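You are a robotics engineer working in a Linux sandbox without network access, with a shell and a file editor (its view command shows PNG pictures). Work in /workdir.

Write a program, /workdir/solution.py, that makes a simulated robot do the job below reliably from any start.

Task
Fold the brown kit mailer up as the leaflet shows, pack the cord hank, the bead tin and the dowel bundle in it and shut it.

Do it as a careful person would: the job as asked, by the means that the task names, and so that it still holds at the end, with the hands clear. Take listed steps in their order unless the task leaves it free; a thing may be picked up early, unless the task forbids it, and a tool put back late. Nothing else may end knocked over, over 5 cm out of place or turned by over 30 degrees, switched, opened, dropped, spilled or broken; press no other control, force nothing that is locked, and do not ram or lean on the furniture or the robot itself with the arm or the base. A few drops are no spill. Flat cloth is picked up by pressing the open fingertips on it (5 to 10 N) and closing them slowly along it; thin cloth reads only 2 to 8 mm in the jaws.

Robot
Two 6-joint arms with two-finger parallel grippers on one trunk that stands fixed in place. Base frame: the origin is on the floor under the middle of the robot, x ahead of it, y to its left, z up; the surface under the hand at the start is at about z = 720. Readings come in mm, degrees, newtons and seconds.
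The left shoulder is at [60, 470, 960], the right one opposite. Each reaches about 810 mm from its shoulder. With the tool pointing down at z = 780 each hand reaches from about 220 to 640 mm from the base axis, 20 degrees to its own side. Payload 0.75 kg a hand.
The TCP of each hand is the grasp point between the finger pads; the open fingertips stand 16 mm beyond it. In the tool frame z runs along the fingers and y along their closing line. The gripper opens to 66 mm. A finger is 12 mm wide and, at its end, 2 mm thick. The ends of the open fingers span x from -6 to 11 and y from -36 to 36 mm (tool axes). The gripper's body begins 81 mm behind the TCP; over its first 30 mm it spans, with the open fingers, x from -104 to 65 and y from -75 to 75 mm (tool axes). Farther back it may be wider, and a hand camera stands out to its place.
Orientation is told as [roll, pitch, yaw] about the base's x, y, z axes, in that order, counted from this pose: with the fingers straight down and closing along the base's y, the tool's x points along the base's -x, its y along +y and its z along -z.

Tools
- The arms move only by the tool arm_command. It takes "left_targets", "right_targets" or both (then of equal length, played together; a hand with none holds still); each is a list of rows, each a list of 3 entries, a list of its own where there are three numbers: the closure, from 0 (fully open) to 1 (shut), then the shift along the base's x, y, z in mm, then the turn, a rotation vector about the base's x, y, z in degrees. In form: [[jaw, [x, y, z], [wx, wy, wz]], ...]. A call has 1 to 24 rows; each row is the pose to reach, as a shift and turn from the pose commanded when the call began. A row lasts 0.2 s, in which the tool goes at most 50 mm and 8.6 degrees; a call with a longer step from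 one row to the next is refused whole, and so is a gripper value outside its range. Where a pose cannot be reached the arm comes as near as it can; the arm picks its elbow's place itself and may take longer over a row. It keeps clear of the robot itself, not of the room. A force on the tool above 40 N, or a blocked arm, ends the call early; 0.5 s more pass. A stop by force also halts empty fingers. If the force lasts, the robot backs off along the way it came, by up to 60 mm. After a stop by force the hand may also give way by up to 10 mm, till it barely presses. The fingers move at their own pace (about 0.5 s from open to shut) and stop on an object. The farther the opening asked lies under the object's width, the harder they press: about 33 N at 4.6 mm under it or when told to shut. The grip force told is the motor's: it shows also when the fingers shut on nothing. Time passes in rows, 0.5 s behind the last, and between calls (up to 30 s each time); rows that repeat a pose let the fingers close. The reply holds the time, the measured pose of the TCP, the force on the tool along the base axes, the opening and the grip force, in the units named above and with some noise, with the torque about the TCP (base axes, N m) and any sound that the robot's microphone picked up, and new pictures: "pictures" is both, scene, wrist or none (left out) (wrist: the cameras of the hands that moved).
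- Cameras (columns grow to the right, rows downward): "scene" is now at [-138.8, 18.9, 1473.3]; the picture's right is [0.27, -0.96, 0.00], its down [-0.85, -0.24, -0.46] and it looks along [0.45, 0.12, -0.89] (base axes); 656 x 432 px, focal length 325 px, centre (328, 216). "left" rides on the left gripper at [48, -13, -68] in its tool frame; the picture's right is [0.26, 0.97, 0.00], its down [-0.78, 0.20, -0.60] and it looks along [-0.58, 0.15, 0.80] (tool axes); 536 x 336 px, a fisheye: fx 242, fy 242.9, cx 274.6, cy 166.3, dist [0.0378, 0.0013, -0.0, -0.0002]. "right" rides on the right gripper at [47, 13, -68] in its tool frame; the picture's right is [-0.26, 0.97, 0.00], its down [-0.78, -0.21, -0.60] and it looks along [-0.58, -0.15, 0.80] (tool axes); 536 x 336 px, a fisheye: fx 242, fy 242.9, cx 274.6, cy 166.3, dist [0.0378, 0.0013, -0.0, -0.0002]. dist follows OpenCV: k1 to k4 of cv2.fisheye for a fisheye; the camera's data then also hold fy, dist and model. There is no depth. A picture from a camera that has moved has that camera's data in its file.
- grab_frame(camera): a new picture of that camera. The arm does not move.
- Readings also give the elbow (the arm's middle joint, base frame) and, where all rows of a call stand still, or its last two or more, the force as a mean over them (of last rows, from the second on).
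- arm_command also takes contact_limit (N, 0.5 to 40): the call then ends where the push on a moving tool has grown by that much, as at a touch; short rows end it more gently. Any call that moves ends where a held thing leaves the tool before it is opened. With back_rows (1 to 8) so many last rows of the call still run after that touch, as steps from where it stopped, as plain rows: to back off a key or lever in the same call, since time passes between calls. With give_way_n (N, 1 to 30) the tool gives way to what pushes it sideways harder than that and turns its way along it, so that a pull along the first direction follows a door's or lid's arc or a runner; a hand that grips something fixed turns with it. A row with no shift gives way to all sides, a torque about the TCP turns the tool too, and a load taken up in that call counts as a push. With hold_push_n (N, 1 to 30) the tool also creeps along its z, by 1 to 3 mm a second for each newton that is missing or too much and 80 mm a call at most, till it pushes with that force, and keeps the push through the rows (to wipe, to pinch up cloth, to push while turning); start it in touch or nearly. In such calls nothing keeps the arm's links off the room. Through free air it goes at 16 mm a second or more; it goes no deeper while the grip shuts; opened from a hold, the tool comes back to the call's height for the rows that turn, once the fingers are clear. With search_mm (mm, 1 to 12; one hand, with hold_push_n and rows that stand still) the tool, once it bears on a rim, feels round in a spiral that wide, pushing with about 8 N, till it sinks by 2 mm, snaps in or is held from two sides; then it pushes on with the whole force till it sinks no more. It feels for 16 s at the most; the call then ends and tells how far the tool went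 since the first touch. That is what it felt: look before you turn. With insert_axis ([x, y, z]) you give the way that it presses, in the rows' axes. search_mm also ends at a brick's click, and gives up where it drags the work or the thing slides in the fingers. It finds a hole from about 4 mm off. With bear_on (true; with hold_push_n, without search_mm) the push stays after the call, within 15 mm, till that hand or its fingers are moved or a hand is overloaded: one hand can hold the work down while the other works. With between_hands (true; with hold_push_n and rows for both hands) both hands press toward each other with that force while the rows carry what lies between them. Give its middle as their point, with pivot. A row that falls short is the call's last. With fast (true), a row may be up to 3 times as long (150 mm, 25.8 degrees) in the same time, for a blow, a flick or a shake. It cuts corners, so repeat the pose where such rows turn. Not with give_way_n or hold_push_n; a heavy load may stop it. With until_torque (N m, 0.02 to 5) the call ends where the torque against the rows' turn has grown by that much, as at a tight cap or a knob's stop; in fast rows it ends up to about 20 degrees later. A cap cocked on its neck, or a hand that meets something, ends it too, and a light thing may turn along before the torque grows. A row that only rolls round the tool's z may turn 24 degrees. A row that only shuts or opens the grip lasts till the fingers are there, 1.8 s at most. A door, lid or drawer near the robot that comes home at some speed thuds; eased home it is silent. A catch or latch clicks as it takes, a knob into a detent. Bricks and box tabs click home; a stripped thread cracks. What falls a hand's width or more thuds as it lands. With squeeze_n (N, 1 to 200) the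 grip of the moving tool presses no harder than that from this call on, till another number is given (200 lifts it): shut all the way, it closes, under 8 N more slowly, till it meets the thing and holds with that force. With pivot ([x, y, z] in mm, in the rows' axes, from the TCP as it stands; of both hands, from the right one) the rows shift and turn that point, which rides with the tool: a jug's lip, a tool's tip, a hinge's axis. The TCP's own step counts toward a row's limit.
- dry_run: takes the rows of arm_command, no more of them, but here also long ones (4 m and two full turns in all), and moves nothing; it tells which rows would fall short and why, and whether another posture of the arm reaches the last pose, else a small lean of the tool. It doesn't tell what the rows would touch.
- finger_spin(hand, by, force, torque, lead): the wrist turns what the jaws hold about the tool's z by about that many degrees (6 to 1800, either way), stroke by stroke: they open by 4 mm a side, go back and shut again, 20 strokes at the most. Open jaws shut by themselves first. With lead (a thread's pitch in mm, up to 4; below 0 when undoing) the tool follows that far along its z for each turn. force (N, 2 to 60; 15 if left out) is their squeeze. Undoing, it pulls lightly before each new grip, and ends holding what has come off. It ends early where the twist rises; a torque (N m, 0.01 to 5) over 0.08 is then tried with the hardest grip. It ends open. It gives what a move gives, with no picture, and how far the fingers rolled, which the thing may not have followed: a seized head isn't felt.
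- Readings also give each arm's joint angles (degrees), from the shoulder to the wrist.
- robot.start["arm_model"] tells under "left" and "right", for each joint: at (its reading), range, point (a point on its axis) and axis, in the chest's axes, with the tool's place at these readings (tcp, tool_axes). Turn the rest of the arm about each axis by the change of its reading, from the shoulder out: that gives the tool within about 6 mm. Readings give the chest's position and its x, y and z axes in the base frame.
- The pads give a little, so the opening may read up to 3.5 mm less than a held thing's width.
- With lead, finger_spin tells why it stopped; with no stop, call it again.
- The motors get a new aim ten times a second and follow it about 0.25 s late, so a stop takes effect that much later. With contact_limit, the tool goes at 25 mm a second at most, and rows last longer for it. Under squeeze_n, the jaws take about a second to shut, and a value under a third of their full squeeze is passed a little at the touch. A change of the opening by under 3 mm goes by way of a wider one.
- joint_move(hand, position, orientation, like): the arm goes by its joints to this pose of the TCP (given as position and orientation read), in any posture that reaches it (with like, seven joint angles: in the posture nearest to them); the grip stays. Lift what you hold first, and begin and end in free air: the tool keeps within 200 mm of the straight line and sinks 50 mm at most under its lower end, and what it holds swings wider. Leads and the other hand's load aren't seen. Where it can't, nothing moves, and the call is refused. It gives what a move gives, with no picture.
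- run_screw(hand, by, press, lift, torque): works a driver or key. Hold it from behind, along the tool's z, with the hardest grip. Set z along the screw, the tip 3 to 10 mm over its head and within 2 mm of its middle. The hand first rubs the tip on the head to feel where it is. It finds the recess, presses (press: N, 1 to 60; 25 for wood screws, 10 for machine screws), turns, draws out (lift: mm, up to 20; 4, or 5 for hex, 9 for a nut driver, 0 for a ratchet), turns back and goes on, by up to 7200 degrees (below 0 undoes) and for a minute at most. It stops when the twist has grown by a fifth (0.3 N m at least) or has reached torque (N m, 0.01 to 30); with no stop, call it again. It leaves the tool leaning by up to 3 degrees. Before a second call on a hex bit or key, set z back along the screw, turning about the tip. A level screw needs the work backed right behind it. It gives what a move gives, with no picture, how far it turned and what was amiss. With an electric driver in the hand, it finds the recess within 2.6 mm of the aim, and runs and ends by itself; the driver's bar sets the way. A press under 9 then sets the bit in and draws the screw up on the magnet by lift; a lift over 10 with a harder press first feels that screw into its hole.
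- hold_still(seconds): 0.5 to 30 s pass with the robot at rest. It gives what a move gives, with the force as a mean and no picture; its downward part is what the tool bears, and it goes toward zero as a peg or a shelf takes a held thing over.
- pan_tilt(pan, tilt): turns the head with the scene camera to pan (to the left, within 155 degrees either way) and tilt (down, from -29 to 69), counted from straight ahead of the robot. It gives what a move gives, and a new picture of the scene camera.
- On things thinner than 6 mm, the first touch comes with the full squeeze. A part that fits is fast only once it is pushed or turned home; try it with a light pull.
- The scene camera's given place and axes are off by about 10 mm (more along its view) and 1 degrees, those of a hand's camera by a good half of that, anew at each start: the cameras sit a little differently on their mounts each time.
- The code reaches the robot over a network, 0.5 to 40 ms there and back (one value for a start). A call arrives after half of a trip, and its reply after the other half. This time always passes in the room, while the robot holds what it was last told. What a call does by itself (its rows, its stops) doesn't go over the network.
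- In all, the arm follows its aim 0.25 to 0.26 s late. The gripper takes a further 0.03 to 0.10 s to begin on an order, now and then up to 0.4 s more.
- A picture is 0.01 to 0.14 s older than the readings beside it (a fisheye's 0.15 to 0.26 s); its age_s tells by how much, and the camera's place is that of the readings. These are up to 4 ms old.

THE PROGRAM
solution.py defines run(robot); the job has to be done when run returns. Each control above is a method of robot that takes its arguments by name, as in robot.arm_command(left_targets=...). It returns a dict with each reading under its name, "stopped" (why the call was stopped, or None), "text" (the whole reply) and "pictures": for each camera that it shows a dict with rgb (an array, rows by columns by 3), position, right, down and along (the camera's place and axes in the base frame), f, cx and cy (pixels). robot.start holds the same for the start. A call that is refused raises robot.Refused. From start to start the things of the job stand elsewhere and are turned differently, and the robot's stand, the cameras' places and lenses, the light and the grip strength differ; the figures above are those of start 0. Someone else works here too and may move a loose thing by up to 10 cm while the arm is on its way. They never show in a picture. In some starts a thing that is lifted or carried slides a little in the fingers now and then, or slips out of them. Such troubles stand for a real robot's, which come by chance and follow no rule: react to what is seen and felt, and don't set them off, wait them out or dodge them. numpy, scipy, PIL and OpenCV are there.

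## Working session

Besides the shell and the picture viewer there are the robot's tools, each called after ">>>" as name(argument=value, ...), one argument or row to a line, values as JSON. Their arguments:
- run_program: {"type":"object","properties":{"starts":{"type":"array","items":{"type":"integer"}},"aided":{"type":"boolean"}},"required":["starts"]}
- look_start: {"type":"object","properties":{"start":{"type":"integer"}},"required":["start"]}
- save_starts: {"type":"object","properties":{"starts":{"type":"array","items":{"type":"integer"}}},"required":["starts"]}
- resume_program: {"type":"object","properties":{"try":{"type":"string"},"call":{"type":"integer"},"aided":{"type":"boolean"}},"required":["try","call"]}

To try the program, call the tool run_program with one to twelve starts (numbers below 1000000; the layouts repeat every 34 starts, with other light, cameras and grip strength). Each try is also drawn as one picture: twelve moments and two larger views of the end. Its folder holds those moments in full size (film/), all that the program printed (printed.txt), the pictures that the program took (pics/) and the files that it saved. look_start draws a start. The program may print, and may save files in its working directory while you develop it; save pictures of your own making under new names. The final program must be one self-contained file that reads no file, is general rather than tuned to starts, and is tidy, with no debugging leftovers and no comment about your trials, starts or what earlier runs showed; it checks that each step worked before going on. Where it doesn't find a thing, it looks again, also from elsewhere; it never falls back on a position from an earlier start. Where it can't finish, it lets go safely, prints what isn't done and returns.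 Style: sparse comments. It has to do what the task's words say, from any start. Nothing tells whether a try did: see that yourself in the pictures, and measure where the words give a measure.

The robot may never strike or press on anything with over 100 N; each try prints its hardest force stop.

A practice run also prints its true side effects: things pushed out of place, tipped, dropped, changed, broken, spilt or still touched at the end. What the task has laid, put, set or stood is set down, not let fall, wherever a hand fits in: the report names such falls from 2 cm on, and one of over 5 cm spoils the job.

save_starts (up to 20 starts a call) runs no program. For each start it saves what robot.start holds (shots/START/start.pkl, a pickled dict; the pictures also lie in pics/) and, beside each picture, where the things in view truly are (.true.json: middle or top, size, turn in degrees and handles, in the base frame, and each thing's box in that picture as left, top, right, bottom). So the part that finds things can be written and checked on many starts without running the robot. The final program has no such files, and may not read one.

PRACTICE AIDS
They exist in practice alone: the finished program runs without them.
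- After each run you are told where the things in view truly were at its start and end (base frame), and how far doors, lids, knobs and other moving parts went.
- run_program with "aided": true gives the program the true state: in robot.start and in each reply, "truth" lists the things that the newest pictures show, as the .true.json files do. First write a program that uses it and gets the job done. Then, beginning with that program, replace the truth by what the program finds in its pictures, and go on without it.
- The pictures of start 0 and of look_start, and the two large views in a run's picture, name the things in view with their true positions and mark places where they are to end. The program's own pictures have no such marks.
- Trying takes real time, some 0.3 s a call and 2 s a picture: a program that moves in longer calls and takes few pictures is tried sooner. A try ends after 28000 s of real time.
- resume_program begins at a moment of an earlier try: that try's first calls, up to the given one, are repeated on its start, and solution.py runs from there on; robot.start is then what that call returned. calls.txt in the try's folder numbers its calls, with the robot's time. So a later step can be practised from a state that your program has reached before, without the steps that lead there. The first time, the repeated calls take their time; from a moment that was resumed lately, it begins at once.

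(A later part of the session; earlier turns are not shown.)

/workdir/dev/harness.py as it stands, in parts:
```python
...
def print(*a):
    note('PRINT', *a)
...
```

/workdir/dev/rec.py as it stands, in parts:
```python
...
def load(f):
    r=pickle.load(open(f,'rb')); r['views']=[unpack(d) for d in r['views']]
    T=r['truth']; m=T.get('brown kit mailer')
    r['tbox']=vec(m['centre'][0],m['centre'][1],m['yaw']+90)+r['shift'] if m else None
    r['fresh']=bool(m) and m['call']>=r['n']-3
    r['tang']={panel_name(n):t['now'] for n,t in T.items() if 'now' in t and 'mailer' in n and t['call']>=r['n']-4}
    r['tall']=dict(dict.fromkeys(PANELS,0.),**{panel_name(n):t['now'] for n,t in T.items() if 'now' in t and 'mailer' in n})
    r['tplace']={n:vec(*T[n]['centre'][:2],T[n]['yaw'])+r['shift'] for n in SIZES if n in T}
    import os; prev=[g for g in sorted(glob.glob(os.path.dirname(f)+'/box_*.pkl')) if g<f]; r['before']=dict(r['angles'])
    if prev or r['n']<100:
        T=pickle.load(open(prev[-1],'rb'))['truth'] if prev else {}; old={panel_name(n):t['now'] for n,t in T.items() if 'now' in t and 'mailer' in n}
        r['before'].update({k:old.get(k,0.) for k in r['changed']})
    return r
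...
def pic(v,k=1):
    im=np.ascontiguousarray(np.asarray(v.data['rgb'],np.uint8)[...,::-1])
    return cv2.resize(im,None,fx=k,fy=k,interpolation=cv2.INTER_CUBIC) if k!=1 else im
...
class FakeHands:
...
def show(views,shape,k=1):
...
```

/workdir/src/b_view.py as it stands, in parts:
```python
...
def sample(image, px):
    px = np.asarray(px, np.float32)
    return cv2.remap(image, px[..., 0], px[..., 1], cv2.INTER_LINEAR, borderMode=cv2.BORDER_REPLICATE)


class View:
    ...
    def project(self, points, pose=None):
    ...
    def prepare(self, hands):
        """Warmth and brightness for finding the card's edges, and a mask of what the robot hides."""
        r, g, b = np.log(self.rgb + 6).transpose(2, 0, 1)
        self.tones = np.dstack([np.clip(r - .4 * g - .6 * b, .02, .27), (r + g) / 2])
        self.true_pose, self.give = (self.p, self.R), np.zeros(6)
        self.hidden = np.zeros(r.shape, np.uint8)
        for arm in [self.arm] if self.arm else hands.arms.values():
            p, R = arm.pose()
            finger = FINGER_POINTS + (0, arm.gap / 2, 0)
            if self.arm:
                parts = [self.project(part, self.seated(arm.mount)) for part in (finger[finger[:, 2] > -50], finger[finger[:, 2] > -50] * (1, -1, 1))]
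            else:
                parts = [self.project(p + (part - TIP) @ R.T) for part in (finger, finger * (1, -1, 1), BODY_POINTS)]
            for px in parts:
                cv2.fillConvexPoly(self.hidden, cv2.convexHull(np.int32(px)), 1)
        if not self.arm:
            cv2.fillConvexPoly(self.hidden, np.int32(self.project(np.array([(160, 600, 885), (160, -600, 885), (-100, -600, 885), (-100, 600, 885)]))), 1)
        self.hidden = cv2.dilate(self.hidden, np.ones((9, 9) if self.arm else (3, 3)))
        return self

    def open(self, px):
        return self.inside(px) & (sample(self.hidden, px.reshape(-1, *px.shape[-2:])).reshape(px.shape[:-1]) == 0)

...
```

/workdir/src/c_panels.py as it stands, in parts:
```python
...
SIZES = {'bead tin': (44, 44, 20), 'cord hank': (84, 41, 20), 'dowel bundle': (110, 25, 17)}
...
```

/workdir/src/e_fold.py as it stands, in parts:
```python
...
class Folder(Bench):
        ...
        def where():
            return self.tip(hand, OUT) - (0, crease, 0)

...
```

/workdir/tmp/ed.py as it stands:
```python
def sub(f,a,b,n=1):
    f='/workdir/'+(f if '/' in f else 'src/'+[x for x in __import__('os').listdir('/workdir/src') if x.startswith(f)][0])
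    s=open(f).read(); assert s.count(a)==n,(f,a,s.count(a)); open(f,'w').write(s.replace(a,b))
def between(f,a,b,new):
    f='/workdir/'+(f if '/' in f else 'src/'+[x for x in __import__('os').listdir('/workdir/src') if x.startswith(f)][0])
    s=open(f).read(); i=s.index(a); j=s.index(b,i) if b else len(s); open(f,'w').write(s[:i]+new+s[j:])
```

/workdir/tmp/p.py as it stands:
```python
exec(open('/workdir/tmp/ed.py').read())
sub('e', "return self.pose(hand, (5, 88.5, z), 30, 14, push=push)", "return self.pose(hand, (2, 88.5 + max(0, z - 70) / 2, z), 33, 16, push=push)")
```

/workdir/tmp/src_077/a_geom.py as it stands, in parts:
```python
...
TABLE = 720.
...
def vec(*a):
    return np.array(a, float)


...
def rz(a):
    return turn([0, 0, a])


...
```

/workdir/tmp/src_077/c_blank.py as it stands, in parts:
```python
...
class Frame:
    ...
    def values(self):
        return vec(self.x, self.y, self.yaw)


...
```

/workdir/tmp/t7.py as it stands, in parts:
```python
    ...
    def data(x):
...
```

```bash
cd /workdir; cat dev/harness.py; cat tmp/s1.py; sed -i "s/for k in r\['changed'\]/for k in r.get('changed',())/" dev/rec.py; python3 tmp/s1.py 078_start15 078_start32 078_start4 076_start11
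```

```text
import pickle, base64, zlib, traceback, sys, time
np.set_printoptions(precision=1, suppress=True, linewidth=200)
def note(*a):
    with open('out.txt', 'a') as f: f.write(' '.join(map(str, a)) + '\n')
def panel_name(n):
    n = n.replace('brown kit mailer', '').strip()
    return n.replace('outer wall', 'outer').replace('wall top', 'top').replace('inner wall', 'inner').replace(' wall', '').replace(' flap', '').replace('lid wing', 'wing')
def short(n):
    return {'front':'F','back':'B','lid':'Lid','tuck':'Tk'}.get(n) or n.replace('left ','l').replace('right ','r').replace('front ear','FE').replace('back ear','BE').replace('outer','O').replace('top','T').replace('inner','I').replace('wing','W')
def print(*a):
    note('PRINT', *a)
class Spy:
    def __init__(s, robot):
        s._r, s.start, s.Refused, s.n, s.log, s.truth, s.J, s.clock = robot, robot.start, robot.Refused, 0, [], {}, None, 0
        s.see(robot.start)
    def see(s, r):
        for t in r.get('truth') or []: s.truth[t['name']] = dict(t, call=s.n)
    def __getattr__(s, k):
        def call(**kw):
            r = getattr(s._r, k)(**kw); s.n += 1; s.see(r); s.clock = r.get('clock', s.clock)
            f, where = sys._getframe(1), []
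            while f:
                if f.f_code.co_name not in ('send','move','go','call','run','<lambda>','<module>','<listcomp>','ensure','handle','wait','look','dev_run') and f.f_code.co_filename == sys._getframe(0).f_code.co_filename: where.append('%s:%d' % (f.f_code.co_name, f.f_lineno))
                f = f.f_back
            J, tips = s.J, {}
            if J and J.box and 'left_position' in r:
                for h in SIDE:
                    a = J.hands[h]; tips[h] = (J.box.local(a.pose(inverse(h, *read_pose(r, h)))[0]), J.box.local(a.pose(a.aim)[0]), np.array(r.get(h + '_mean force', r[h + '_contact_force'])) @ J.box.R, r[h + '_finger_gap'], h + '_targets' in kw)
            ex = [l for l in r['text'].split('\n') if not l.startswith(('left_','right_','chest','head','clock','right joints','left joints','stops so far','taken','picture'))]
            s.log.append(dict(n=s.n, k=k, where=where, tips=tips, ex=ex, truth={t['name']: t for t in r.get('truth') or []}, clock=s.clock, box=J.box.values() if J and J.box else None,
                              joints={h: dict(q=inverse(h, *read_pose(r, h)), aim=a.aim.copy(), lead=a.lead.copy(), push=a.push.copy(), drift=a.drift.copy(), moved=h + '_targets' in kw, rows=len(kw.get(h + '_targets', ()))) for h, a in J.hands.arms.items()} if J and 'left_position' in r else None))
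            if ex and any(ex): note('   !!', s.n, where[:3], ex)
            return r
        return call
def pack_view(v):
    d = {k: x for k, x in v.__dict__.items() if k not in ('rgb', 'red', 'brown', 'arm', 'data') and not k.startswith('_')}
    d['arm'] = dict(v.arm.__dict__) if v.arm else None
    d['data'] = dict(v.data, rgb=cv2.imencode('.png', np.asarray(v.data['rgb'], np.uint8))[1])
    return d
class Dev(Job):
    shift, stage = np.zeros(3), 0
    def true_box(s):
        t = s.robot.truth.get('brown kit mailer')
        return None if t is None else vec(t['centre'][0], t['centre'][1], t['yaw'] + 90) + s.shift
    def true_angles(s, since=6):
        return {panel_name(n): t['now'] for n, t in s.robot.truth.items() if 'now' in t and 'mailer' in n and t['call'] >= s.robot.n - since}
    def true_place(s, name):
        t = s.robot.truth.get(name)
        return None if t is None else vec(t['centre'][0], t['centre'][1], t['yaw']) + s.shift
    def record(s, kind, views, **more):
        pickle.dump(dict(views=[pack_view(v) for v in views], truth=s.robot.truth, n=s.robot.n, shift=s.shift, box=s.box.values(), angles=dict(s.angles),
                         places={k: p.values() for k, p in s.places.items()}, hands={h: dict(s.hands[h].__dict__) for h in SIDE}, scene_pose=s.scene_pose, **more),
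                    open('%s_%03d.pkl' % (kind, s.robot.n), 'wb'))
    def calibrate(s):
        views = Job.calibrate(s)
        s.shift = np.zeros(3)
        if s.true_box() is not None: s.shift = s.box.values() - s.true_box()
        note('calibrated', s.box.values(), 'shift', s.shift)
        return views
    def fit(s, views, changed):
        s.record('box', views, changed=changed)
        true = s.true_angles()
        if 'b' in SEEING:
            t0 = time.process_time(); box, angles = Job.fit(s, views, changed); t0 = time.process_time() - t0
            note('%3d seen' % s.robot.n, box.values(), 'err', box.values() - s.true_box() if s.robot.truth else '', '%.1fs' % t0,
                 ' '.join('%s=%.0f%s' % (short(k), a, '(%.0f)' % true[k] if k in true else '') for k, a in angles.items() if k in changed or abs(a - true.get(k, a)) > 4))
            return box, angles
        angles = dict(s.angles, **true)
        note('%3d true' % s.robot.n, s.true_box(), ' '.join('%s=%.0f' % (short(k), a) for k, a in angles.items() if k in changed or (k in true and abs(a - s.angles[k]) > 2)), 'unseen:', [short(k) for k in changed if k not in true])
        return Frame(*s.true_box()), angles
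    def observe(s, *changed, hands=SIDE):
        Job.observe(s, *changed, hands=hands)
        if len(hands) == 2: s.checkpoint()
        if s.robot.n > CALLS: raise SystemExit('call cap')
    def survey(s, views):
        if 'i' in SEEING:
            s.record('survey0', views); Job.survey(s, views)
            for name in SIZES: note('   survey', name, s.places[name].values(), s.true_place(name))
            return
        for h in SIDE: views += s.views({h: Way(vec(340, 270 * SIDE[h], 980), attitude(SIDE[h], 0, 0, 0), 66)})
        views.append(s.look_down()); s.record('survey', views)
        for name in SIZES: s.places[name] = Frame(*s.true_place(name))
        p0 = min([np.array(t['centre'][:2]) - ((165, 51) if 'green' in n else (0, 0)) for e in s.robot.log for n, t in e['truth'].items() if 'peg' in n] or [vec(327, 267)], key=lambda p: p[1]) + s.shift[:2]
        s.clutter = np.array([(p0[0] + x, p0[1] + y, TABLE) for x, y in [(a + i, b + j) for a, b in ((0, 0), (0, 136), (165, 51), (165, 135)) for i in (-120, -90, -60, -30, -12, 12, 24) for j in (-9, 9)]])
        note('pegs', p0)
        s.far = max(s.far, max(footprint(n, p)[:, 0].max() for n, p in s.places.items()))
    def locate(s, name, views):
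        if 'i' in SEEING:
            s.record('thing', views, name=name); Job.locate(s, name, views)
            note('%3d locate' % s.robot.n, name, s.places[name].values(), s.true_place(name)); return
        views = views or [s.look_down()]
        s.record('thing', views, name=name); s.places[name] = Frame(*s.true_place(name)); note('%3d place' % s.robot.n, name, s.places[name].values())
    def checkpoint(s):
        s.robot.saved[s.robot.n] = zlib.compress(pickle.dumps(freeze({k: v for k, v in s.__dict__.items() if k not in ('robot', 'hands')}) | {'arms': {h: s.hands[h].__dict__ for h in SIDE}, 'TRUTH': s.robot.truth}))
        pickle.dump(s.robot.saved, open('cps.pkl', 'wb'))
def freeze(o):
    if isinstance(o, Frame): return ('FRAME', o.values())
    if isinstance(o, dict): return {k: freeze(v) for k, v in o.items()}
    if isinstance(o, tuple): return tuple(freeze(v) for v in o)
    return o
def thaw(o):
    if isinstance(o, tuple) and len(o) == 2 and isinstance(o[0], str) and o[0] == 'FRAME': return Frame(*o[1])
    if isinstance(o, dict): return {k: thaw(v) for k, v in o.items()}
    if isinstance(o, tuple): return tuple(thaw(v) for v in o)
    return o
def run(robot):
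    if RESUME: robot.start['pictures'] = {h: dict(position=[0,0,0], right=[1,0,0], down=[0,1,0], along=[0,0,1]) for h in SIDE}
    spy = Spy(robot); spy.saved = {}; J = spy.J = Dev(spy); t0 = time.time()
    if RESUME:
        spy.n, st = min([(n, pickle.loads(zlib.decompress(base64.b64decode(b)))) for n, b in RESUME], key=lambda c: sum(np.abs(c[1]['arms'][h]['q'] - J.hands[h].q).sum() for h in SIDE))
        for h in SIDE: J.hands[h].__dict__.update(st['arms'][h])
        spy.truth = dict(st.pop('TRUTH'), **spy.truth); del st['arms']; J.__dict__.update(thaw(st))
    try:
        if 'main' in globals(): main(J)
        else:
            for J.stage in range(J.stage, min(LAST + 1, len(Job.STEPS))):
                note('== %s  call %d clock %.0f real %.0f' % (Job.STEPS[J.stage][0], spy.n, spy.clock, time.time() - t0))
                Job.STEPS[J.stage][1](J)
                if J.stage == 0: J.stage = 1; J.checkpoint()
            note('== END call %d clock %.0f real %.0f' % (spy.n, spy.clock, time.time() - t0))
    except (Trouble, SystemExit) as t: note('GAVE UP', t)
    except Exception: note(traceback.format_exc())
    pickle.dump(spy.log, open('log.pkl', 'wb'))
exec(open('/workdir/dev/rec.py').read())
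rows=[]
for f in sys.argv[1:]:
    r=load(glob.glob('/workdir/runs/'+f+'/survey_*.pkl')[0]); V=r['views'][-3:]
    rows.append(np.hstack([pic(v) if v.arm else cv2.resize(pic(v)[:336-0],None,fx=1,fy=1) for v in V])); print(f,len(r['views']),r['tplace'])
cv2.imwrite('/workdir/tmp/v.png',np.vstack(rows))
078_start15 17 {'bead tin': array([482.6,  17.6,  38. ]), 'cord hank': array([ 406.6,  167.6, -134. ]), 'dowel bundle': array([ 417.6, -393.4,   65. ])}
078_start32 17 {'bead tin': array([314.3, 164.9,  78.6]), 'cord hank': array([ 585.3,  194.9, -104.4]), 'dowel bundle': array([ 523.3, -380.1, -108.4])}
078_start4 17 {'bead tin': array([607. , 281.6,  96.8]), 'cord hank': array([638. , 171.6,  73.8]), 'dowel bundle': array([ 571. , -295.4,  166.8])}
076_start11 17 {'bead tin': array([ 448.5,  303.8, -136.3]), 'cord hank': array([543.5, 280.8, -86.3]), 'dowel bundle': array([ 413.5, -199.2,  101.7])}
```

View /workdir/tmp/v.png

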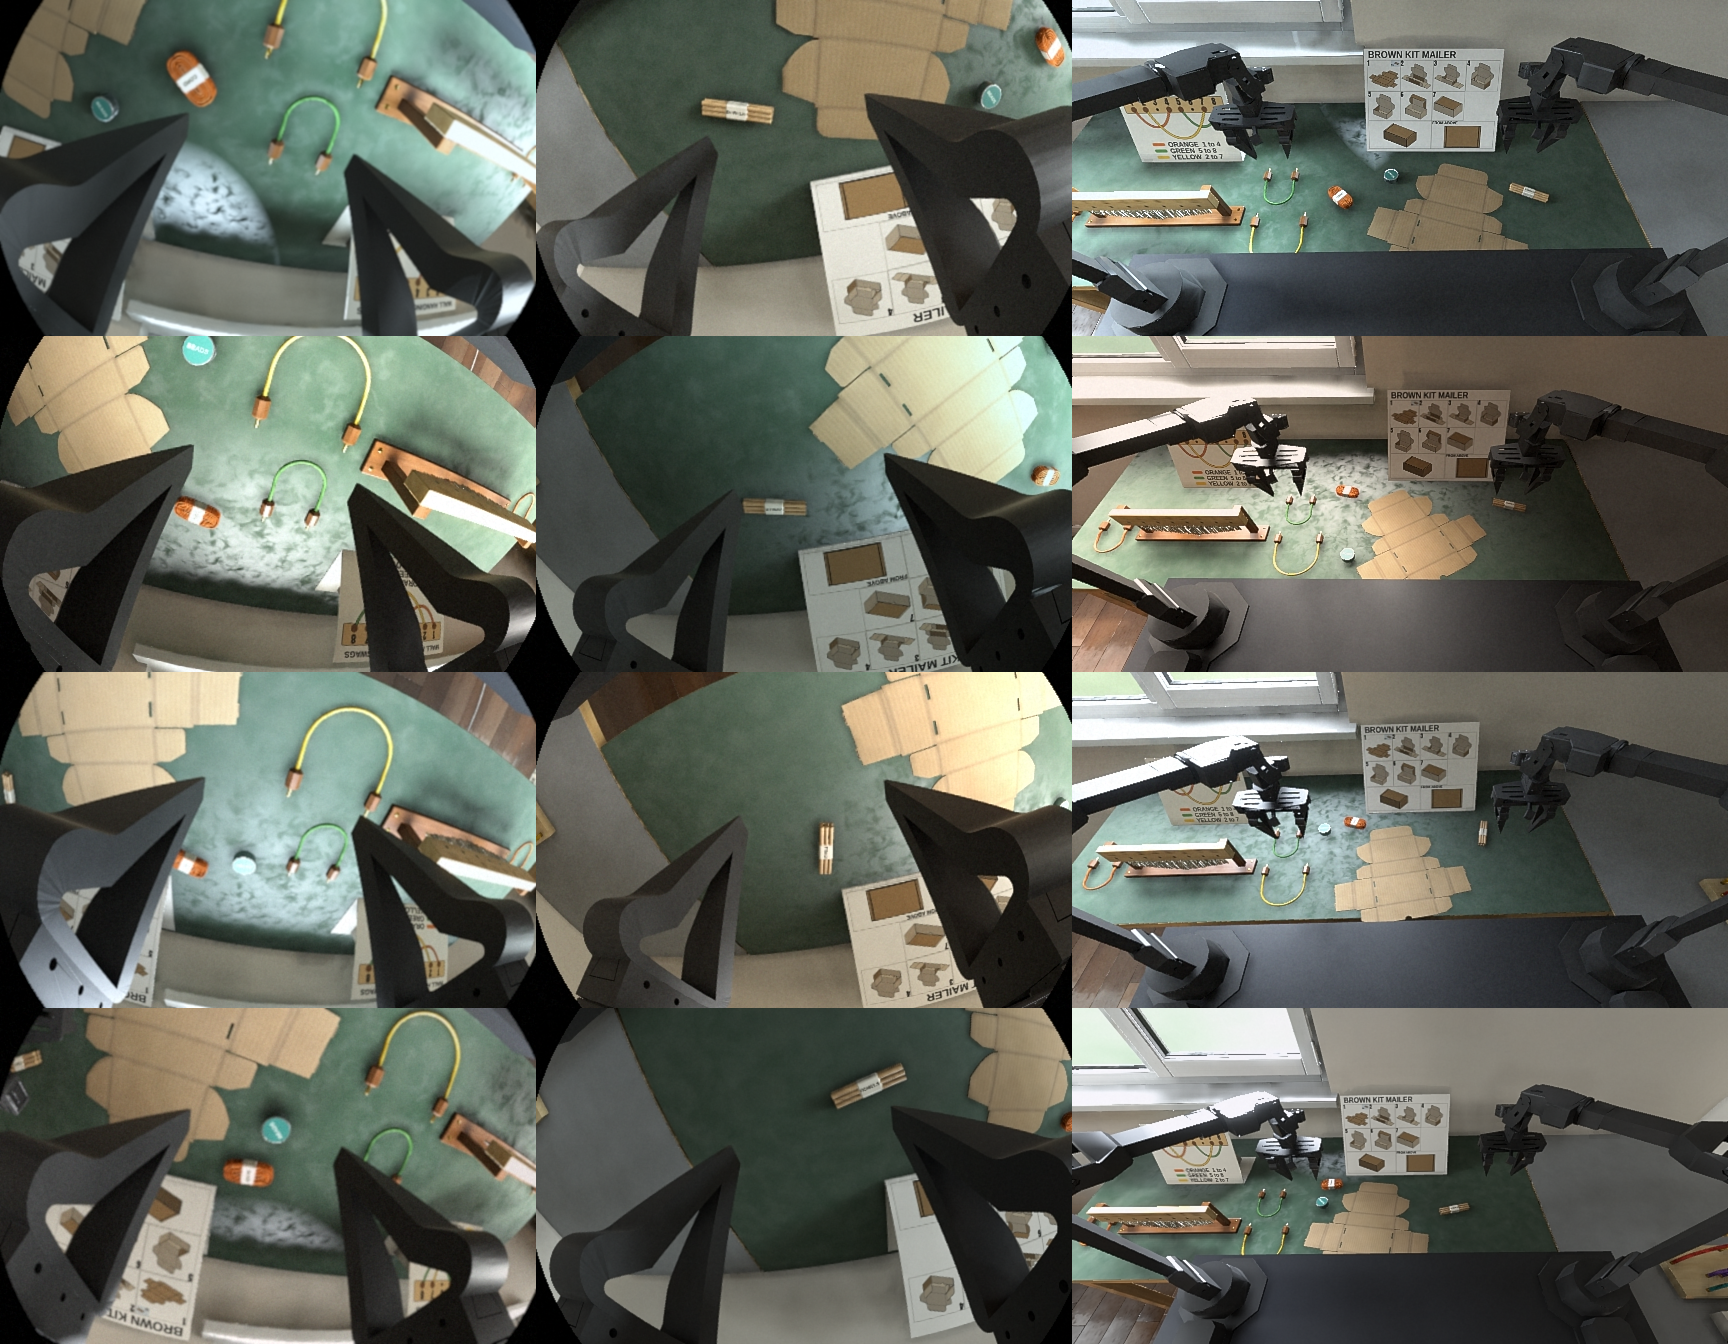

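```bash
cd /workdir; cat > tmp/s2.py <<'E'
exec(open('/workdir/dev/rec.py').read())
import json
for s in range(34):
    T={}
    for f in glob.glob('/workdir/shots/%d/pics/*.true.json'%s):
        d=json.load(open(f)); d=d if isinstance(d,list) else d.get('things',d)
        for t in d: T[t['name']]=t
    print(s,' | '.join('%s %s %.0f'%(n.split()[-1],np.round(T[n]['centre'][:2]),T[n]['yaw']) for n in list(SIZES)+['brown kit mailer'] if n in T), [n for n in T if n not in SIZES and 'mailer' not in n] if s<1 else '')
fs=sorted(glob.glob('/workdir/runs/*/thing_*.pkl'))
rng=np.random.default_rng(0); rng.shuffle(fs)
ims=[]
for f in fs[:20]:
    r=load(f); v=r['views'][0]
    if v.arm: ims.append(cv2.resize(pic(v),None,fx=.8,fy=.8,interpolation=cv2.INTER_AREA))
ims=ims[:16]
cv2.imwrite('/workdir/tmp/v.png',np.vstack([np.hstack(ims[i:i+4]) for i in range(0,16,4)]))
E
python3 tmp/s2.py
```

```text
0 tin [518. 270.] -143 | hank [363. 245.] 143 | bundle [ 355. -247.] 6 | mailer [267.  48.] -91 ['yellow cord peg']
1 tin [321. 296.] -82 | hank [491. 312.] -153 | bundle [ 547. -303.] 34 | mailer [379.  -1.] -58 
2 tin [543. 184.] -7 | hank [417. 266.] -65 | bundle [ 525. -220.] 12 | mailer [353. -34.] -76 
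3 tin [319. 347.] 48 | hank [514. 314.] -18 | bundle [ 378. -204.] -136 | mailer [308.  97.] -78 
4 tin [604. 278.] 96 | hank [635. 168.] 73 | bundle [ 568. -299.] 166 | mailer [348.  -2.] -82 
5 tin [531. 259.] -143 | hank [303. 325.] 0 | bundle [ 461. -281.] -86 | mailer [306.  39.] -92 
6 tin [449. 292.] 12 | hank [506. 164.] 173 | bundle [ 495. -322.] 64 | mailer [314. -36.] -109 
7 tin [360. 311.] 70 | hank [456. 221.] -76 | bundle [ 448. -257.] 89 | mailer [307. -37.] -80 
8 tin [410. 267.] 68 | hank [454. 370.] -153 | bundle [ 435. -277.] 140 | mailer [310. -10.] -99 
9 tin [496. 369.] 176 | hank [383. 362.] -64 | bundle [ 532. -147.] -83 | mailer [326.  46.] -85 
10 tin [533. 232.] 42 | hank [494. 154.] 1 | bundle [ 499. -254.] -25 | mailer [303.  36.] -102 
11 tin [443. 304.] -135 | hank [538. 281.] -85 | bundle [ 408. -199.] 103 | mailer [282. 123.] -98 
12 tin [461. 411.] 26 | hank [561. 195.] 16 | bundle [ 554. -204.] -41 | mailer [351.  23.] -99 
13 tin [418. 315.] -31 | hank [517. 220.] -129 | bundle [ 399. -301.] 177 | mailer [331.   7.] -121 
14 tin [462. 215.] 17 | hank [587. 211.] -115 | bundle [ 479. -205.] -31 | mailer [343.  16.] -91 
15 tin [480.  22.] 38 | hank [404. 172.] -134 | bundle [ 415. -389.] 65 | mailer [ 263. -130.] -108 
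16 tin [431. 168.] 2 | hank [479.  55.] -109 | bundle [ 482. -342.] -110 | mailer [279. -84.] -107 
17 tin [332. 283.] 139 | hank [519. 240.] 97 | bundle [ 396. -259.] 68 | mailer [271.   4.] -67 
18 tin [374. 189.] -100 | hank [483. 176.] 139 | bundle [ 495. -381.] 143 | mailer [298. -60.] -74 
19 tin [440. 331.] -54 | hank [529. 265.] -61 | bundle [ 344. -212.] 89 | mailer [298.  55.] -116 
20 tin [495.  84.] 176 | hank [315. 170.] 141 | bundle [ 436. -321.] 153 | mailer [ 282. -105.] -101 
21 tin [563. 276.] 22 | hank [464. 184.] 1 | bundle [ 330. -298.] -32 | mailer [315. -25.] -100 
22 tin [438. 381.] 69 | hank [516. 271.] 108 | bundle [ 486. -170.] 23 | mailer [255.  64.] -98 
23 tin [433. 296.] -180 | hank [528. 389.] 69 | bundle [ 438. -190.] 140 | mailer [282. 138.] -102 
24 tin [565. 242.] -82 | hank [490. 165.] -179 | bundle [ 395. -361.] -21 | mailer [319. -47.] -97 
25 tin [357. 203.] 9 | hank [343. 106.] 11 | bundle [ 443. -347.] -121 | mailer [ 284. -128.] -68 
26 tin [530. 276.] 162 | hank [503. 351.] -163 | bundle [ 463. -222.] 103 | mailer [314. 117.] -109 
27 tin [391. 367.] -117 | hank [582. 289.] 117 | bundle [ 530. -124.] 70 | mailer [324.  98.] -89 
28 tin [403. 270.] 175 | hank [483. 303.] -61 | bundle [ 526. -211.] -119 | mailer [326.  22.] -55 
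29 tin [257. 243.] -170 | hank [424. 289.] -149 | bundle [ 370. -285.] 78 | mailer [320.  11.] -120 
30 tin [509. 316.] -41 | hank [501. 425.] 30 | bundle [ 479. -193.] 166 | mailer [300. 156.] -123 
31 tin [482. 324.] -30 | hank [410. 279.] 98 | bundle [ 538. -269.] 158 | mailer [348.  32.] -75 
32 tin [309. 169.] 80 | hank [580. 199.] -103 | bundle [ 518. -376.] -107 | mailer [333. -71.] -61 
33 tin [416. 349.] -45 | hank [540. 274.] 102 | bundle [ 434. -171.] -32 | mailer [244. 111.] -78 
```

View /workdir/tmp/v.png

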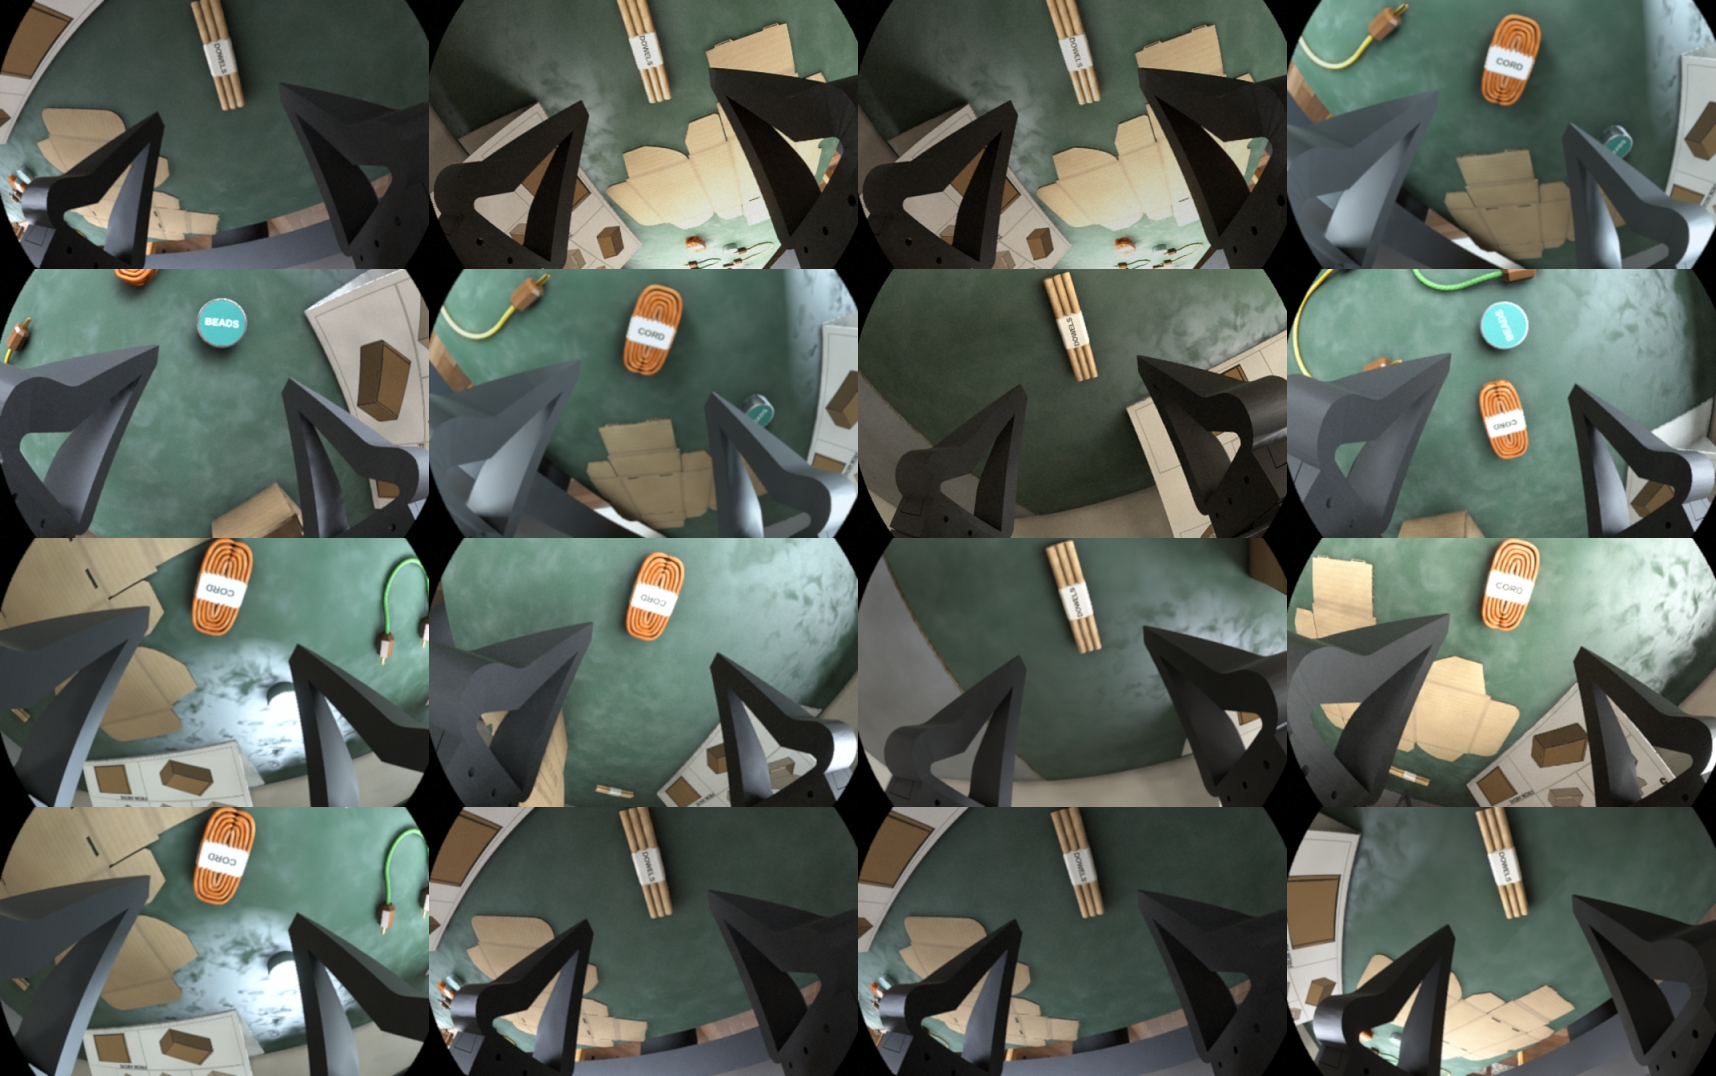

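```bash
cd /workdir; cat > tmp/s3.py <<'E'
exec(open('/workdir/dev/rec.py').read())
def feats(rgb):
    r,g,b=np.log(rgb+6).transpose(2,0,1); return np.dstack([r-.4*g-.6*b,g-b,(r+g+b)/3])
def patch(v,pl,z):
    X,Y=np.meshgrid(np.arange(-75,76.),np.arange(-45,46.)); P=Frame(*pl)(np.stack([X,Y,X*0+z],-1)); px=v.project(P)
    return sample(v.rgb,px), v.open(px)
acc={n:[] for n in SIZES}; seen=set()
for f in sorted(glob.glob('/workdir/runs/*/thing_*.pkl'))+sorted(glob.glob('/workdir/runs/*/survey_*.pkl')):
    r=load(f); st=f.split('start')[1].split('/')[0]
    for n in [r['name']] if 'name' in r else SIZES:
        key=(st,n,'name' in r,tuple(np.round(r['tplace'][n][:2]/30)))
        if key in seen: continue
        seen.add(key)
        for v in r['views'][-3:]:
            v.prepare(FakeHands(r['hands'])); im,ok=patch(v,r['tplace'][n],{'bead tin':20,'cord hank':16,'dowel bundle':13}[n])
            if ok.mean()>.8: acc[n].append((im,'name' in r,bool(v.arm)))
rows=[]
for n,L in acc.items():
    L.sort(key=lambda a:(-a[1],-a[2])); print(n,len(L))
    ims=[np.uint8(a[0][...,::-1]) for a in L][:33]; ims+=[ims[0]*0]*(33-len(ims))
    rows+=[np.hstack(ims[i:i+11]) for i in (0,11,22)]
    for kind in ((1,1),(0,1),(0,0)):
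        F=np.array([feats(a[0]) for a in L if a[1:]==kind]); M=F.mean(0)
        ring=np.median(F[:,[2,3,87,88]].reshape(len(F),-1,3),1)
        d=F-ring[:,None,None]
        np.set_printoptions(precision=2)
        print(' ',kind,len(F),'ring',ring.mean(0),ring.std(0),'mid',d[:,40:51,65:86].mean((1,2)).mean(0),d[:,40:51,65:86].mean((1,2)).std(0),'end', (e:=(d[:,37:54,[*range(40,53),*range(98,111)]] if n!='bead tin' else d[:,[*range(30,36),*range(55,61)],70:81]).mean((1,2))).mean(0),e.std(0))
        if kind==(1,1):
            D=d.mean(0); print('   along w',D[40:51,75::4,0].mean(0));print('   along v',D[40:51,75::4,2].mean(0)); print('   across w',D[45::3,100:108 if n!='bead tin' else 101,0].mean(1) if n!='bead tin' else '')
cv2.imwrite('/workdir/tmp/v.png',np.vstack(rows))
E
python3 tmp/s3.py
```

```text
bead tin 31
  (1, 1) 11 ring [-0.14  0.12  4.84] [0.05 0.05 0.25] mid [-0.19 -0.1   0.42] [0.14 0.02 0.09] end [-0.34 -0.09  0.25] [0.16 0.02 0.11]
   along w [-0.19 -0.19 -0.2  -0.17 -0.29 -0.15 -0.03 -0.   -0.   -0.    0.01  0.02  0.02  0.02  0.01  0.01  0.    0.   -0.  ]
   along v [ 0.4   0.4   0.39  0.42  0.35  0.3  -0.15 -0.18 -0.14 -0.14 -0.13 -0.08 -0.02 -0.03 -0.03 -0.04 -0.04 -0.05 -0.07]
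   across w 
  (0, 1) 9 ring [-0.13  0.08  4.96] [0.04 0.07 0.23] mid [-0.11 -0.08  0.44] [0.08 0.05 0.14] end [-0.24 -0.08  0.33] [0.15 0.04 0.08]
  (0, 0) 11 ring [-0.12  0.06  4.93] [0.05 0.07 0.32] mid [-0.1  -0.06  0.39] [0.09 0.05 0.15] end [-0.19 -0.06  0.28] [0.15 0.04 0.09]
cord hank 28
  (1, 1) 12 ring [-0.14  0.13  4.8 ] [0.06 0.04 0.17] mid [ 0.17 -0.1   0.67] [0.03 0.03 0.14] end [0.93 0.44 0.08] [0.14 0.09 0.07]
   along w [0.14 0.14 0.16 0.39 0.68 0.83 0.89 0.99 0.99 0.91 0.7  0.23 0.06 0.01 0.01 0.   0.   0.   0.  ]
   along v [ 0.62  0.68  0.7   0.49  0.25  0.15  0.11 -0.01 -0.    0.02 -0.05 -0.09 -0.11 -0.1  -0.08 -0.08 -0.06 -0.05 -0.04]
   across w [0.99 0.94 0.96 0.99 0.93 0.84 0.72 0.49 0.23 0.08 0.01 0.01 0.   0.   0.   0.  ]
  (0, 1) 5 ring [-0.13  0.12  4.66] [0.06 0.07 0.31] mid [ 0.17 -0.09  0.77] [0.05 0.06 0.24] end [1.01 0.49 0.08] [0.1  0.06 0.2 ]
  (0, 0) 10 ring [-0.11  0.06  4.96] [0.06 0.07 0.32] mid [ 0.14 -0.04  0.51] [0.05 0.07 0.3 ] end [ 0.94  0.49 -0.2 ] [0.08 0.03 0.25]
dowel bundle 28
  (1, 1) 12 ring [-0.08  0.15  4.37] [0.04 0.04 0.15] mid [ 0.13 -0.08  0.86] [0.02 0.02 0.07] end [0.44 0.16 0.5 ] [0.03 0.02 0.15]
   along w [0.13 0.13 0.13 0.15 0.27 0.44 0.47 0.46 0.46 0.45 0.44 0.44 0.44 0.37 0.17 0.05 0.02 0.01 0.01]
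   along v [ 0.84  0.87  0.91  0.86  0.73  0.5   0.46  0.48  0.5   0.51  0.53  0.54  0.54  0.44  0.07 -0.13 -0.09 -0.05 -0.03]
   across w [ 0.44  0.47  0.45  0.41  0.36  0.24  0.08  0.03  0.02  0.01  0.01  0.    0.    0.   -0.   -0.  ]
  (0, 1) 7 ring [-0.08  0.13  4.4 ] [0.05 0.04 0.14] mid [ 0.13 -0.05  0.83] [0.02 0.03 0.07] end [0.41 0.16 0.48] [0.03 0.04 0.08]
  (0, 0) 9 ring [-0.08  0.13  4.11] [0.07 0.05 0.13] mid [ 0.15 -0.05  0.95] [0.01 0.03 0.07] end [0.4  0.14 0.59] [0.04 0.05 0.1 ]
```

View /workdir/tmp/v.png

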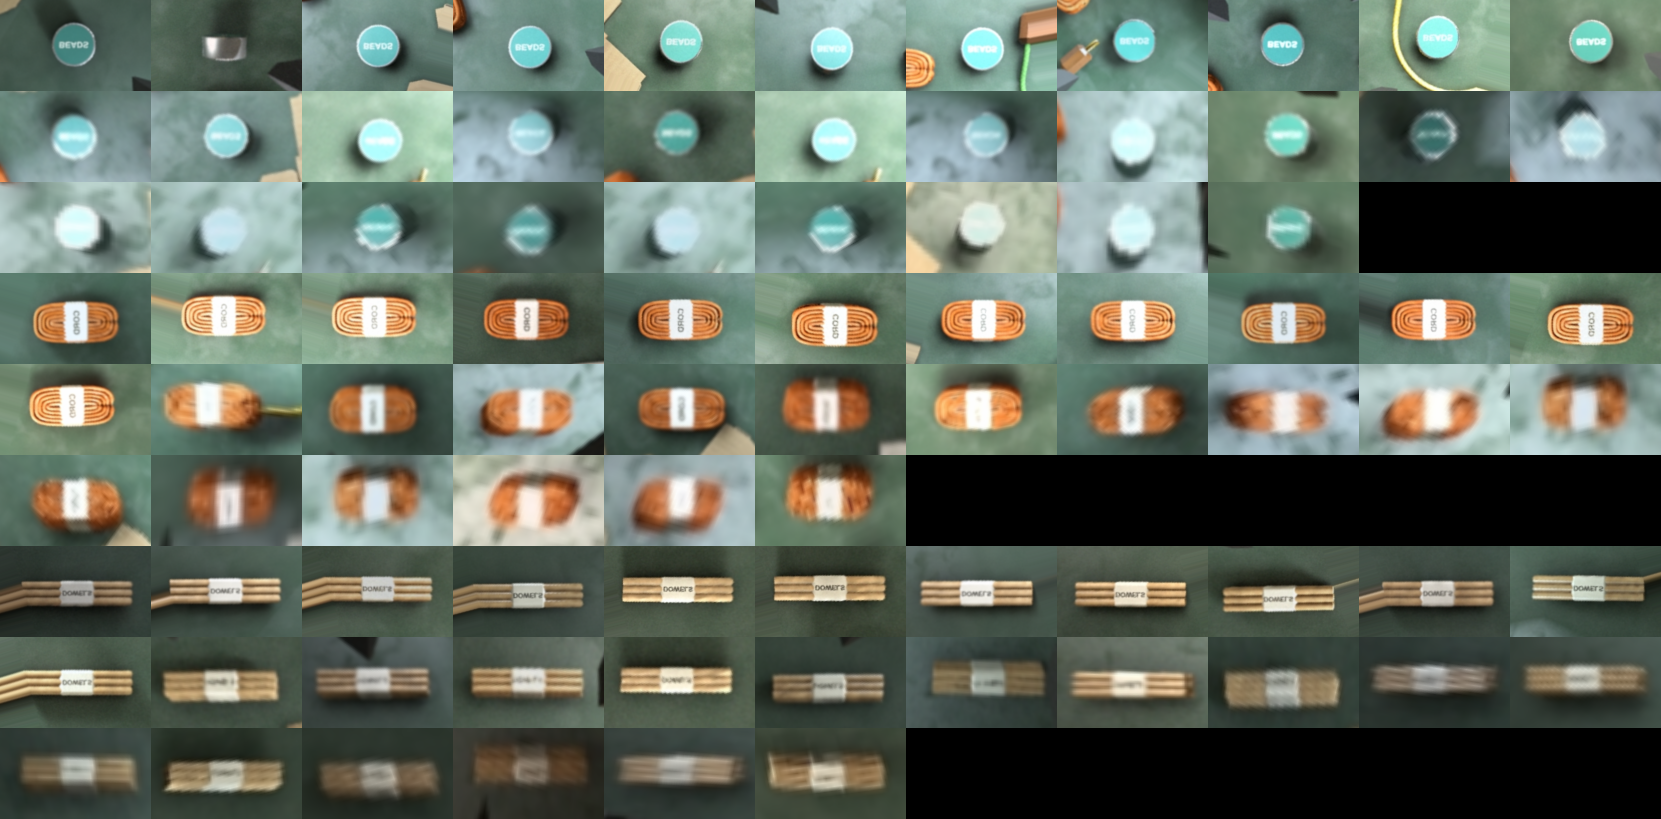

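```bash
cd /workdir; cat > src/c_things.py <<'E'


# ---------------------------------------------------------------- the things in pictures

# Warmth and brightness are counted against the table's. Each thing: its own, its band's, the band's width,
# the radius of its corners and the height at which they show.
LOOKS = {'bead tin': ((-.3, .3), (0, 0), -99, 22, 20), 'cord hank': ((.95, .05), (.17, .7), 23, 14, 16),
         'dowel bundle': ((.44, .5), (.13, .88), 32, 2, 13)}
GROUNDS = {'table': (0, 0), 'card': (.45, .4)}
TONE_WEIGHTS = np.float32([1, .5])


def pattern(name, yaw, cell, ground):
    """How a thing looks from above, and a mask of it and its margin."""
    (length, width, _), (body, band, band_width, corner, _) = SIZES[name], LOOKS[name]
    n = int((length / 2 + 12) / cell)
    at = np.abs(np.stack(np.mgrid[-n:n + 1, -n:n + 1], -1) * cell @ rz(yaw)[:2, :2])
    outside = np.linalg.norm(np.maximum(at - (length / 2 - corner, width / 2 - corner), 0), axis=-1, keepdims=True) - corner
    own = body + np.clip(.5 + (band_width / 2 - at[..., :1]) / 5, 0, 1) * (vec(*band) - body)
    tones, mask = (ground + np.clip(.5 - outside / 5, 0, 1) * (own - ground)) * TONE_WEIGHTS, outside[..., 0] < 10
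    return np.float32((tones - tones[mask].mean(0)) * mask[..., None]), np.float32(mask)


def match_thing(views, name, xs, ys, yaws, grounds):
    """For each turn and place, how like the thing the pictures are there, from 0 to 1."""
    cell, total, weights = xs[1] - xs[0], 0., .1
    patterns = [[pattern(name, yaw, cell, ground) for ground in grounds] for yaw in yaws]
    margin = cell * np.arange(1, len(patterns[0][0][1]) // 2 + 1)
    X, Y = np.meshgrid(*(np.r_[a[0] - margin[::-1], a, a[-1] + margin] for a in (xs, ys)), indexing='ij')
    points = np.stack([X, Y, np.full_like(X, TABLE + LOOKS[name][4])], -1)

    def summed(image, kernel):
        return cv2.matchTemplate(image, kernel, cv2.TM_CCORR)

    for view in views:
        px, away = view.project(points), view.p - points
        tones = sample(view.colours, px) * TONE_WEIGHTS
        sharp = np.minimum(1, view.data['f'] * away[..., 2] / (away ** 2).sum(-1))
        mask = patterns[0][0][1]
        round_mask = np.maximum(mask, mask.T)
        seen = summed(np.float32(view.open(px)), round_mask) / round_mask.sum()
        weight = np.clip((seen - .5) / .4, 0, 1) ** 2 * sharp[len(margin):-len(margin), len(margin):-len(margin)]
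        scores = []
        for options in patterns if weight.max() > 0 else ():
            mask = options[0][1]
            spread = summed((tones ** 2).sum(-1), mask) - sum(summed(tones[..., k].copy(), mask) ** 2 for k in (0, 1)) / mask.sum()
            scores.append(np.max([summed(tones, t) / np.sqrt((t ** 2).sum() * (np.abs(spread) + .06 * (t ** 2).sum())) for t, _ in options], 0))
        total, weights = total + weight * np.array(scores or np.zeros((len(yaws), 1, 1))), weights + weight
    return total / weights


def find_thing(views, name, low, high, grounds=GROUNDS.values()):
    """The best match for a thing within a rectangle of the table: how good it is, and its place."""
    def best(xs, ys, yaws):
        score = match_thing(views, name, xs, ys, yaws, grounds)
        k, i, j = np.unravel_index(score.argmax(), score.shape)
        return score[k, i, j], Frame(xs[i], ys[j], yaws[k])

    turns = name != 'bead tin'
    _, place = best(*(np.arange(a, b, 3.) for a, b in zip(low, high)), np.arange(0, 180, 12) if turns else [0])
    near = np.arange(-6, 6.1, 1.)
    return best(place.x + near, place.y + near, place.yaw + np.arange(-9, 9.1, 1.5) if turns else [0])
E
python3 - <<'E'
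exec(open('/workdir/tmp/ed.py').read())
sub('src/b_view.py',"""        self.tones = np.dstack([np.clip(r - .4 * g - .6 * b, .02, .27), (r + g) / 2])
""","""        self.colours = np.dstack([r - .4 * g - .6 * b, (r + g) / 2])
        self.tones = np.dstack([np.clip(self.colours[..., 0], .02, .27), self.colours[..., 1]])
""")
E
cat > tmp/t1.py <<'E'
exec(open('/workdir/dev/rec.py').read())
np.set_printoptions(precision=2)
def second(views,name,true):
    xs,ys=np.arange(220,690,3.),np.arange(-500,500,3.)
    S=match_thing(views,name,xs,ys,np.arange(0,180,12) if name!='bead tin' else [0],list(GROUNDS.values())[:G]).max(0)
    d=np.hypot(xs[:,None]-true[0],ys-true[1]); F=np.where(d>40,S,0); i,j=np.unravel_index(F.argmax(),F.shape)
    return '%.2f/%.2f(%d,%d)'%(S[d<9].max(),F.max(),xs[i],ys[j])
seen={}
G=int(sys.argv[1])
for f in sorted(glob.glob('/workdir/runs/*/survey_*.pkl')):
    st=f.split('start')[1].split('/')[0]; seen[st]=f
for st,f in seen.items():
    r=load(f); V=[v.prepare(FakeHands(r['hands'])) for v in r['views'][-3:]]
    t=time.time()
    print(st,' | '.join(n[:4]+' '+second(V,n,r['tplace'][n])+' scene '+second(V[-1:],n,r['tplace'][n]) for n in SIZES),'%.1fs'%(time.time()-t))
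E
python3 tmp/t1.py 1; python3 tmp/t1.py 2
```

```text
15 bead 0.57/0.35(406,169) scene 0.43/0.29(406,163) | cord 0.71/0.38(331,424) scene 0.53/0.29(328,418) | dowe 0.66/0.42(415,163) scene 0.50/0.38(286,262) 1.0s
30 bead 0.44/0.26(286,484) scene 0.22/0.22(541,118) | cord 0.53/0.34(547,433) scene 0.41/0.25(541,463) | dowe 0.48/0.39(403,325) scene 0.49/0.31(502,430) 0.9s
23 bead 0.44/0.31(529,391) scene 0.20/0.27(526,391) | cord 0.64/0.34(517,340) scene 0.47/0.26(538,445) | dowe 0.63/0.38(319,337) scene 0.52/0.30(313,334) 0.9s
7 bead 0.51/0.36(454,226) scene 0.21/0.32(451,226) | cord 0.66/0.35(448,-251) scene 0.51/0.28(448,-257) | dowe 0.65/0.37(454,226) scene 0.49/0.33(340,-227) 0.9s
0 bead 0.42/0.33(370,247) scene 0.41/0.34(367,241) | cord 0.73/0.36(508,397) scene 0.57/0.28(316,244) | dowe 0.62/0.41(373,250) scene 0.51/0.36(289,367) 0.9s
11 bead 0.63/0.41(538,280) scene 0.39/0.32(541,277) | cord 0.64/0.33(406,-197) scene 0.46/0.26(406,-203) | dowe 0.69/0.38(550,283) scene 0.49/0.35(292,415) 0.9s
32 bead 0.44/0.37(586,190) scene 0.30/0.30(586,193) | cord 0.58/0.40(517,-377) scene 0.48/0.29(511,-383) | dowe 0.66/0.34(346,400) scene 0.49/0.29(427,-248) 1.0s
4 bead 0.26/0.30(388,475) scene 0.25/0.29(634,172) | cord 0.49/0.33(418,478) scene 0.49/0.25(607,124) | dowe 0.58/0.35(382,322) scene 0.49/0.33(376,-194) 0.9s
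9 bead 0.66/0.41(385,367) scene 0.48/0.34(382,364) | cord 0.64/0.34(361,496) scene 0.51/0.28(535,-143) | dowe 0.51/0.40(394,373) scene 0.51/0.33(346,-146) 0.9s
15 bead 0.57/0.35(406,169) scene 0.43/0.29(406,163) | cord 0.71/0.42(331,421) scene 0.53/0.34(328,418) | dowe 0.66/0.51(487,13) scene 0.50/0.43(487,13) 1.5s
30 bead 0.44/0.35(442,253) scene 0.22/0.27(313,325) | cord 0.53/0.34(550,439) scene 0.41/0.26(478,382) | dowe 0.48/0.46(511,319) scene 0.49/0.31(502,430) 1.5s
23 bead 0.44/0.31(529,391) scene 0.20/0.29(310,-35) | cord 0.64/0.35(517,337) scene 0.47/0.28(532,445) | dowe 0.63/0.48(439,301) scene 0.52/0.30(313,334) 1.5s
7 bead 0.51/0.36(454,226) scene 0.21/0.32(451,226) | cord 0.66/0.36(436,277) scene 0.51/0.28(448,-257) | dowe 0.65/0.48(361,319) scene 0.49/0.33(340,-227) 1.5s
0 bead 0.42/0.37(394,187) scene 0.41/0.34(367,241) | cord 0.73/0.36(508,397) scene 0.57/0.28(316,244) | dowe 0.62/0.44(526,271) scene 0.51/0.40(529,274) 1.5s
11 bead 0.63/0.41(538,280) scene 0.39/0.32(541,277) | cord 0.64/0.33(334,388) scene 0.46/0.26(334,385) | dowe 0.69/0.61(451,307) scene 0.49/0.43(454,304) 1.5s
32 bead 0.44/0.37(586,190) scene 0.30/0.30(586,193) | cord 0.59/0.43(385,421) scene 0.49/0.31(379,418) | dowe 0.66/0.49(328,166) scene 0.49/0.42(325,169) 1.5s
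4 bead 0.26/0.32(391,181) scene 0.25/0.29(634,172) | cord 0.49/0.39(418,478) scene 0.49/0.30(418,475) | dowe 0.58/0.35(382,322) scene 0.49/0.33(376,-194) 1.6s
9 bead 0.66/0.41(385,367) scene 0.48/0.34(382,364) | cord 0.64/0.34(367,496) scene 0.51/0.28(535,-143) | dowe 0.51/0.57(502,379) scene 0.51/0.48(502,379) 1.5s
```

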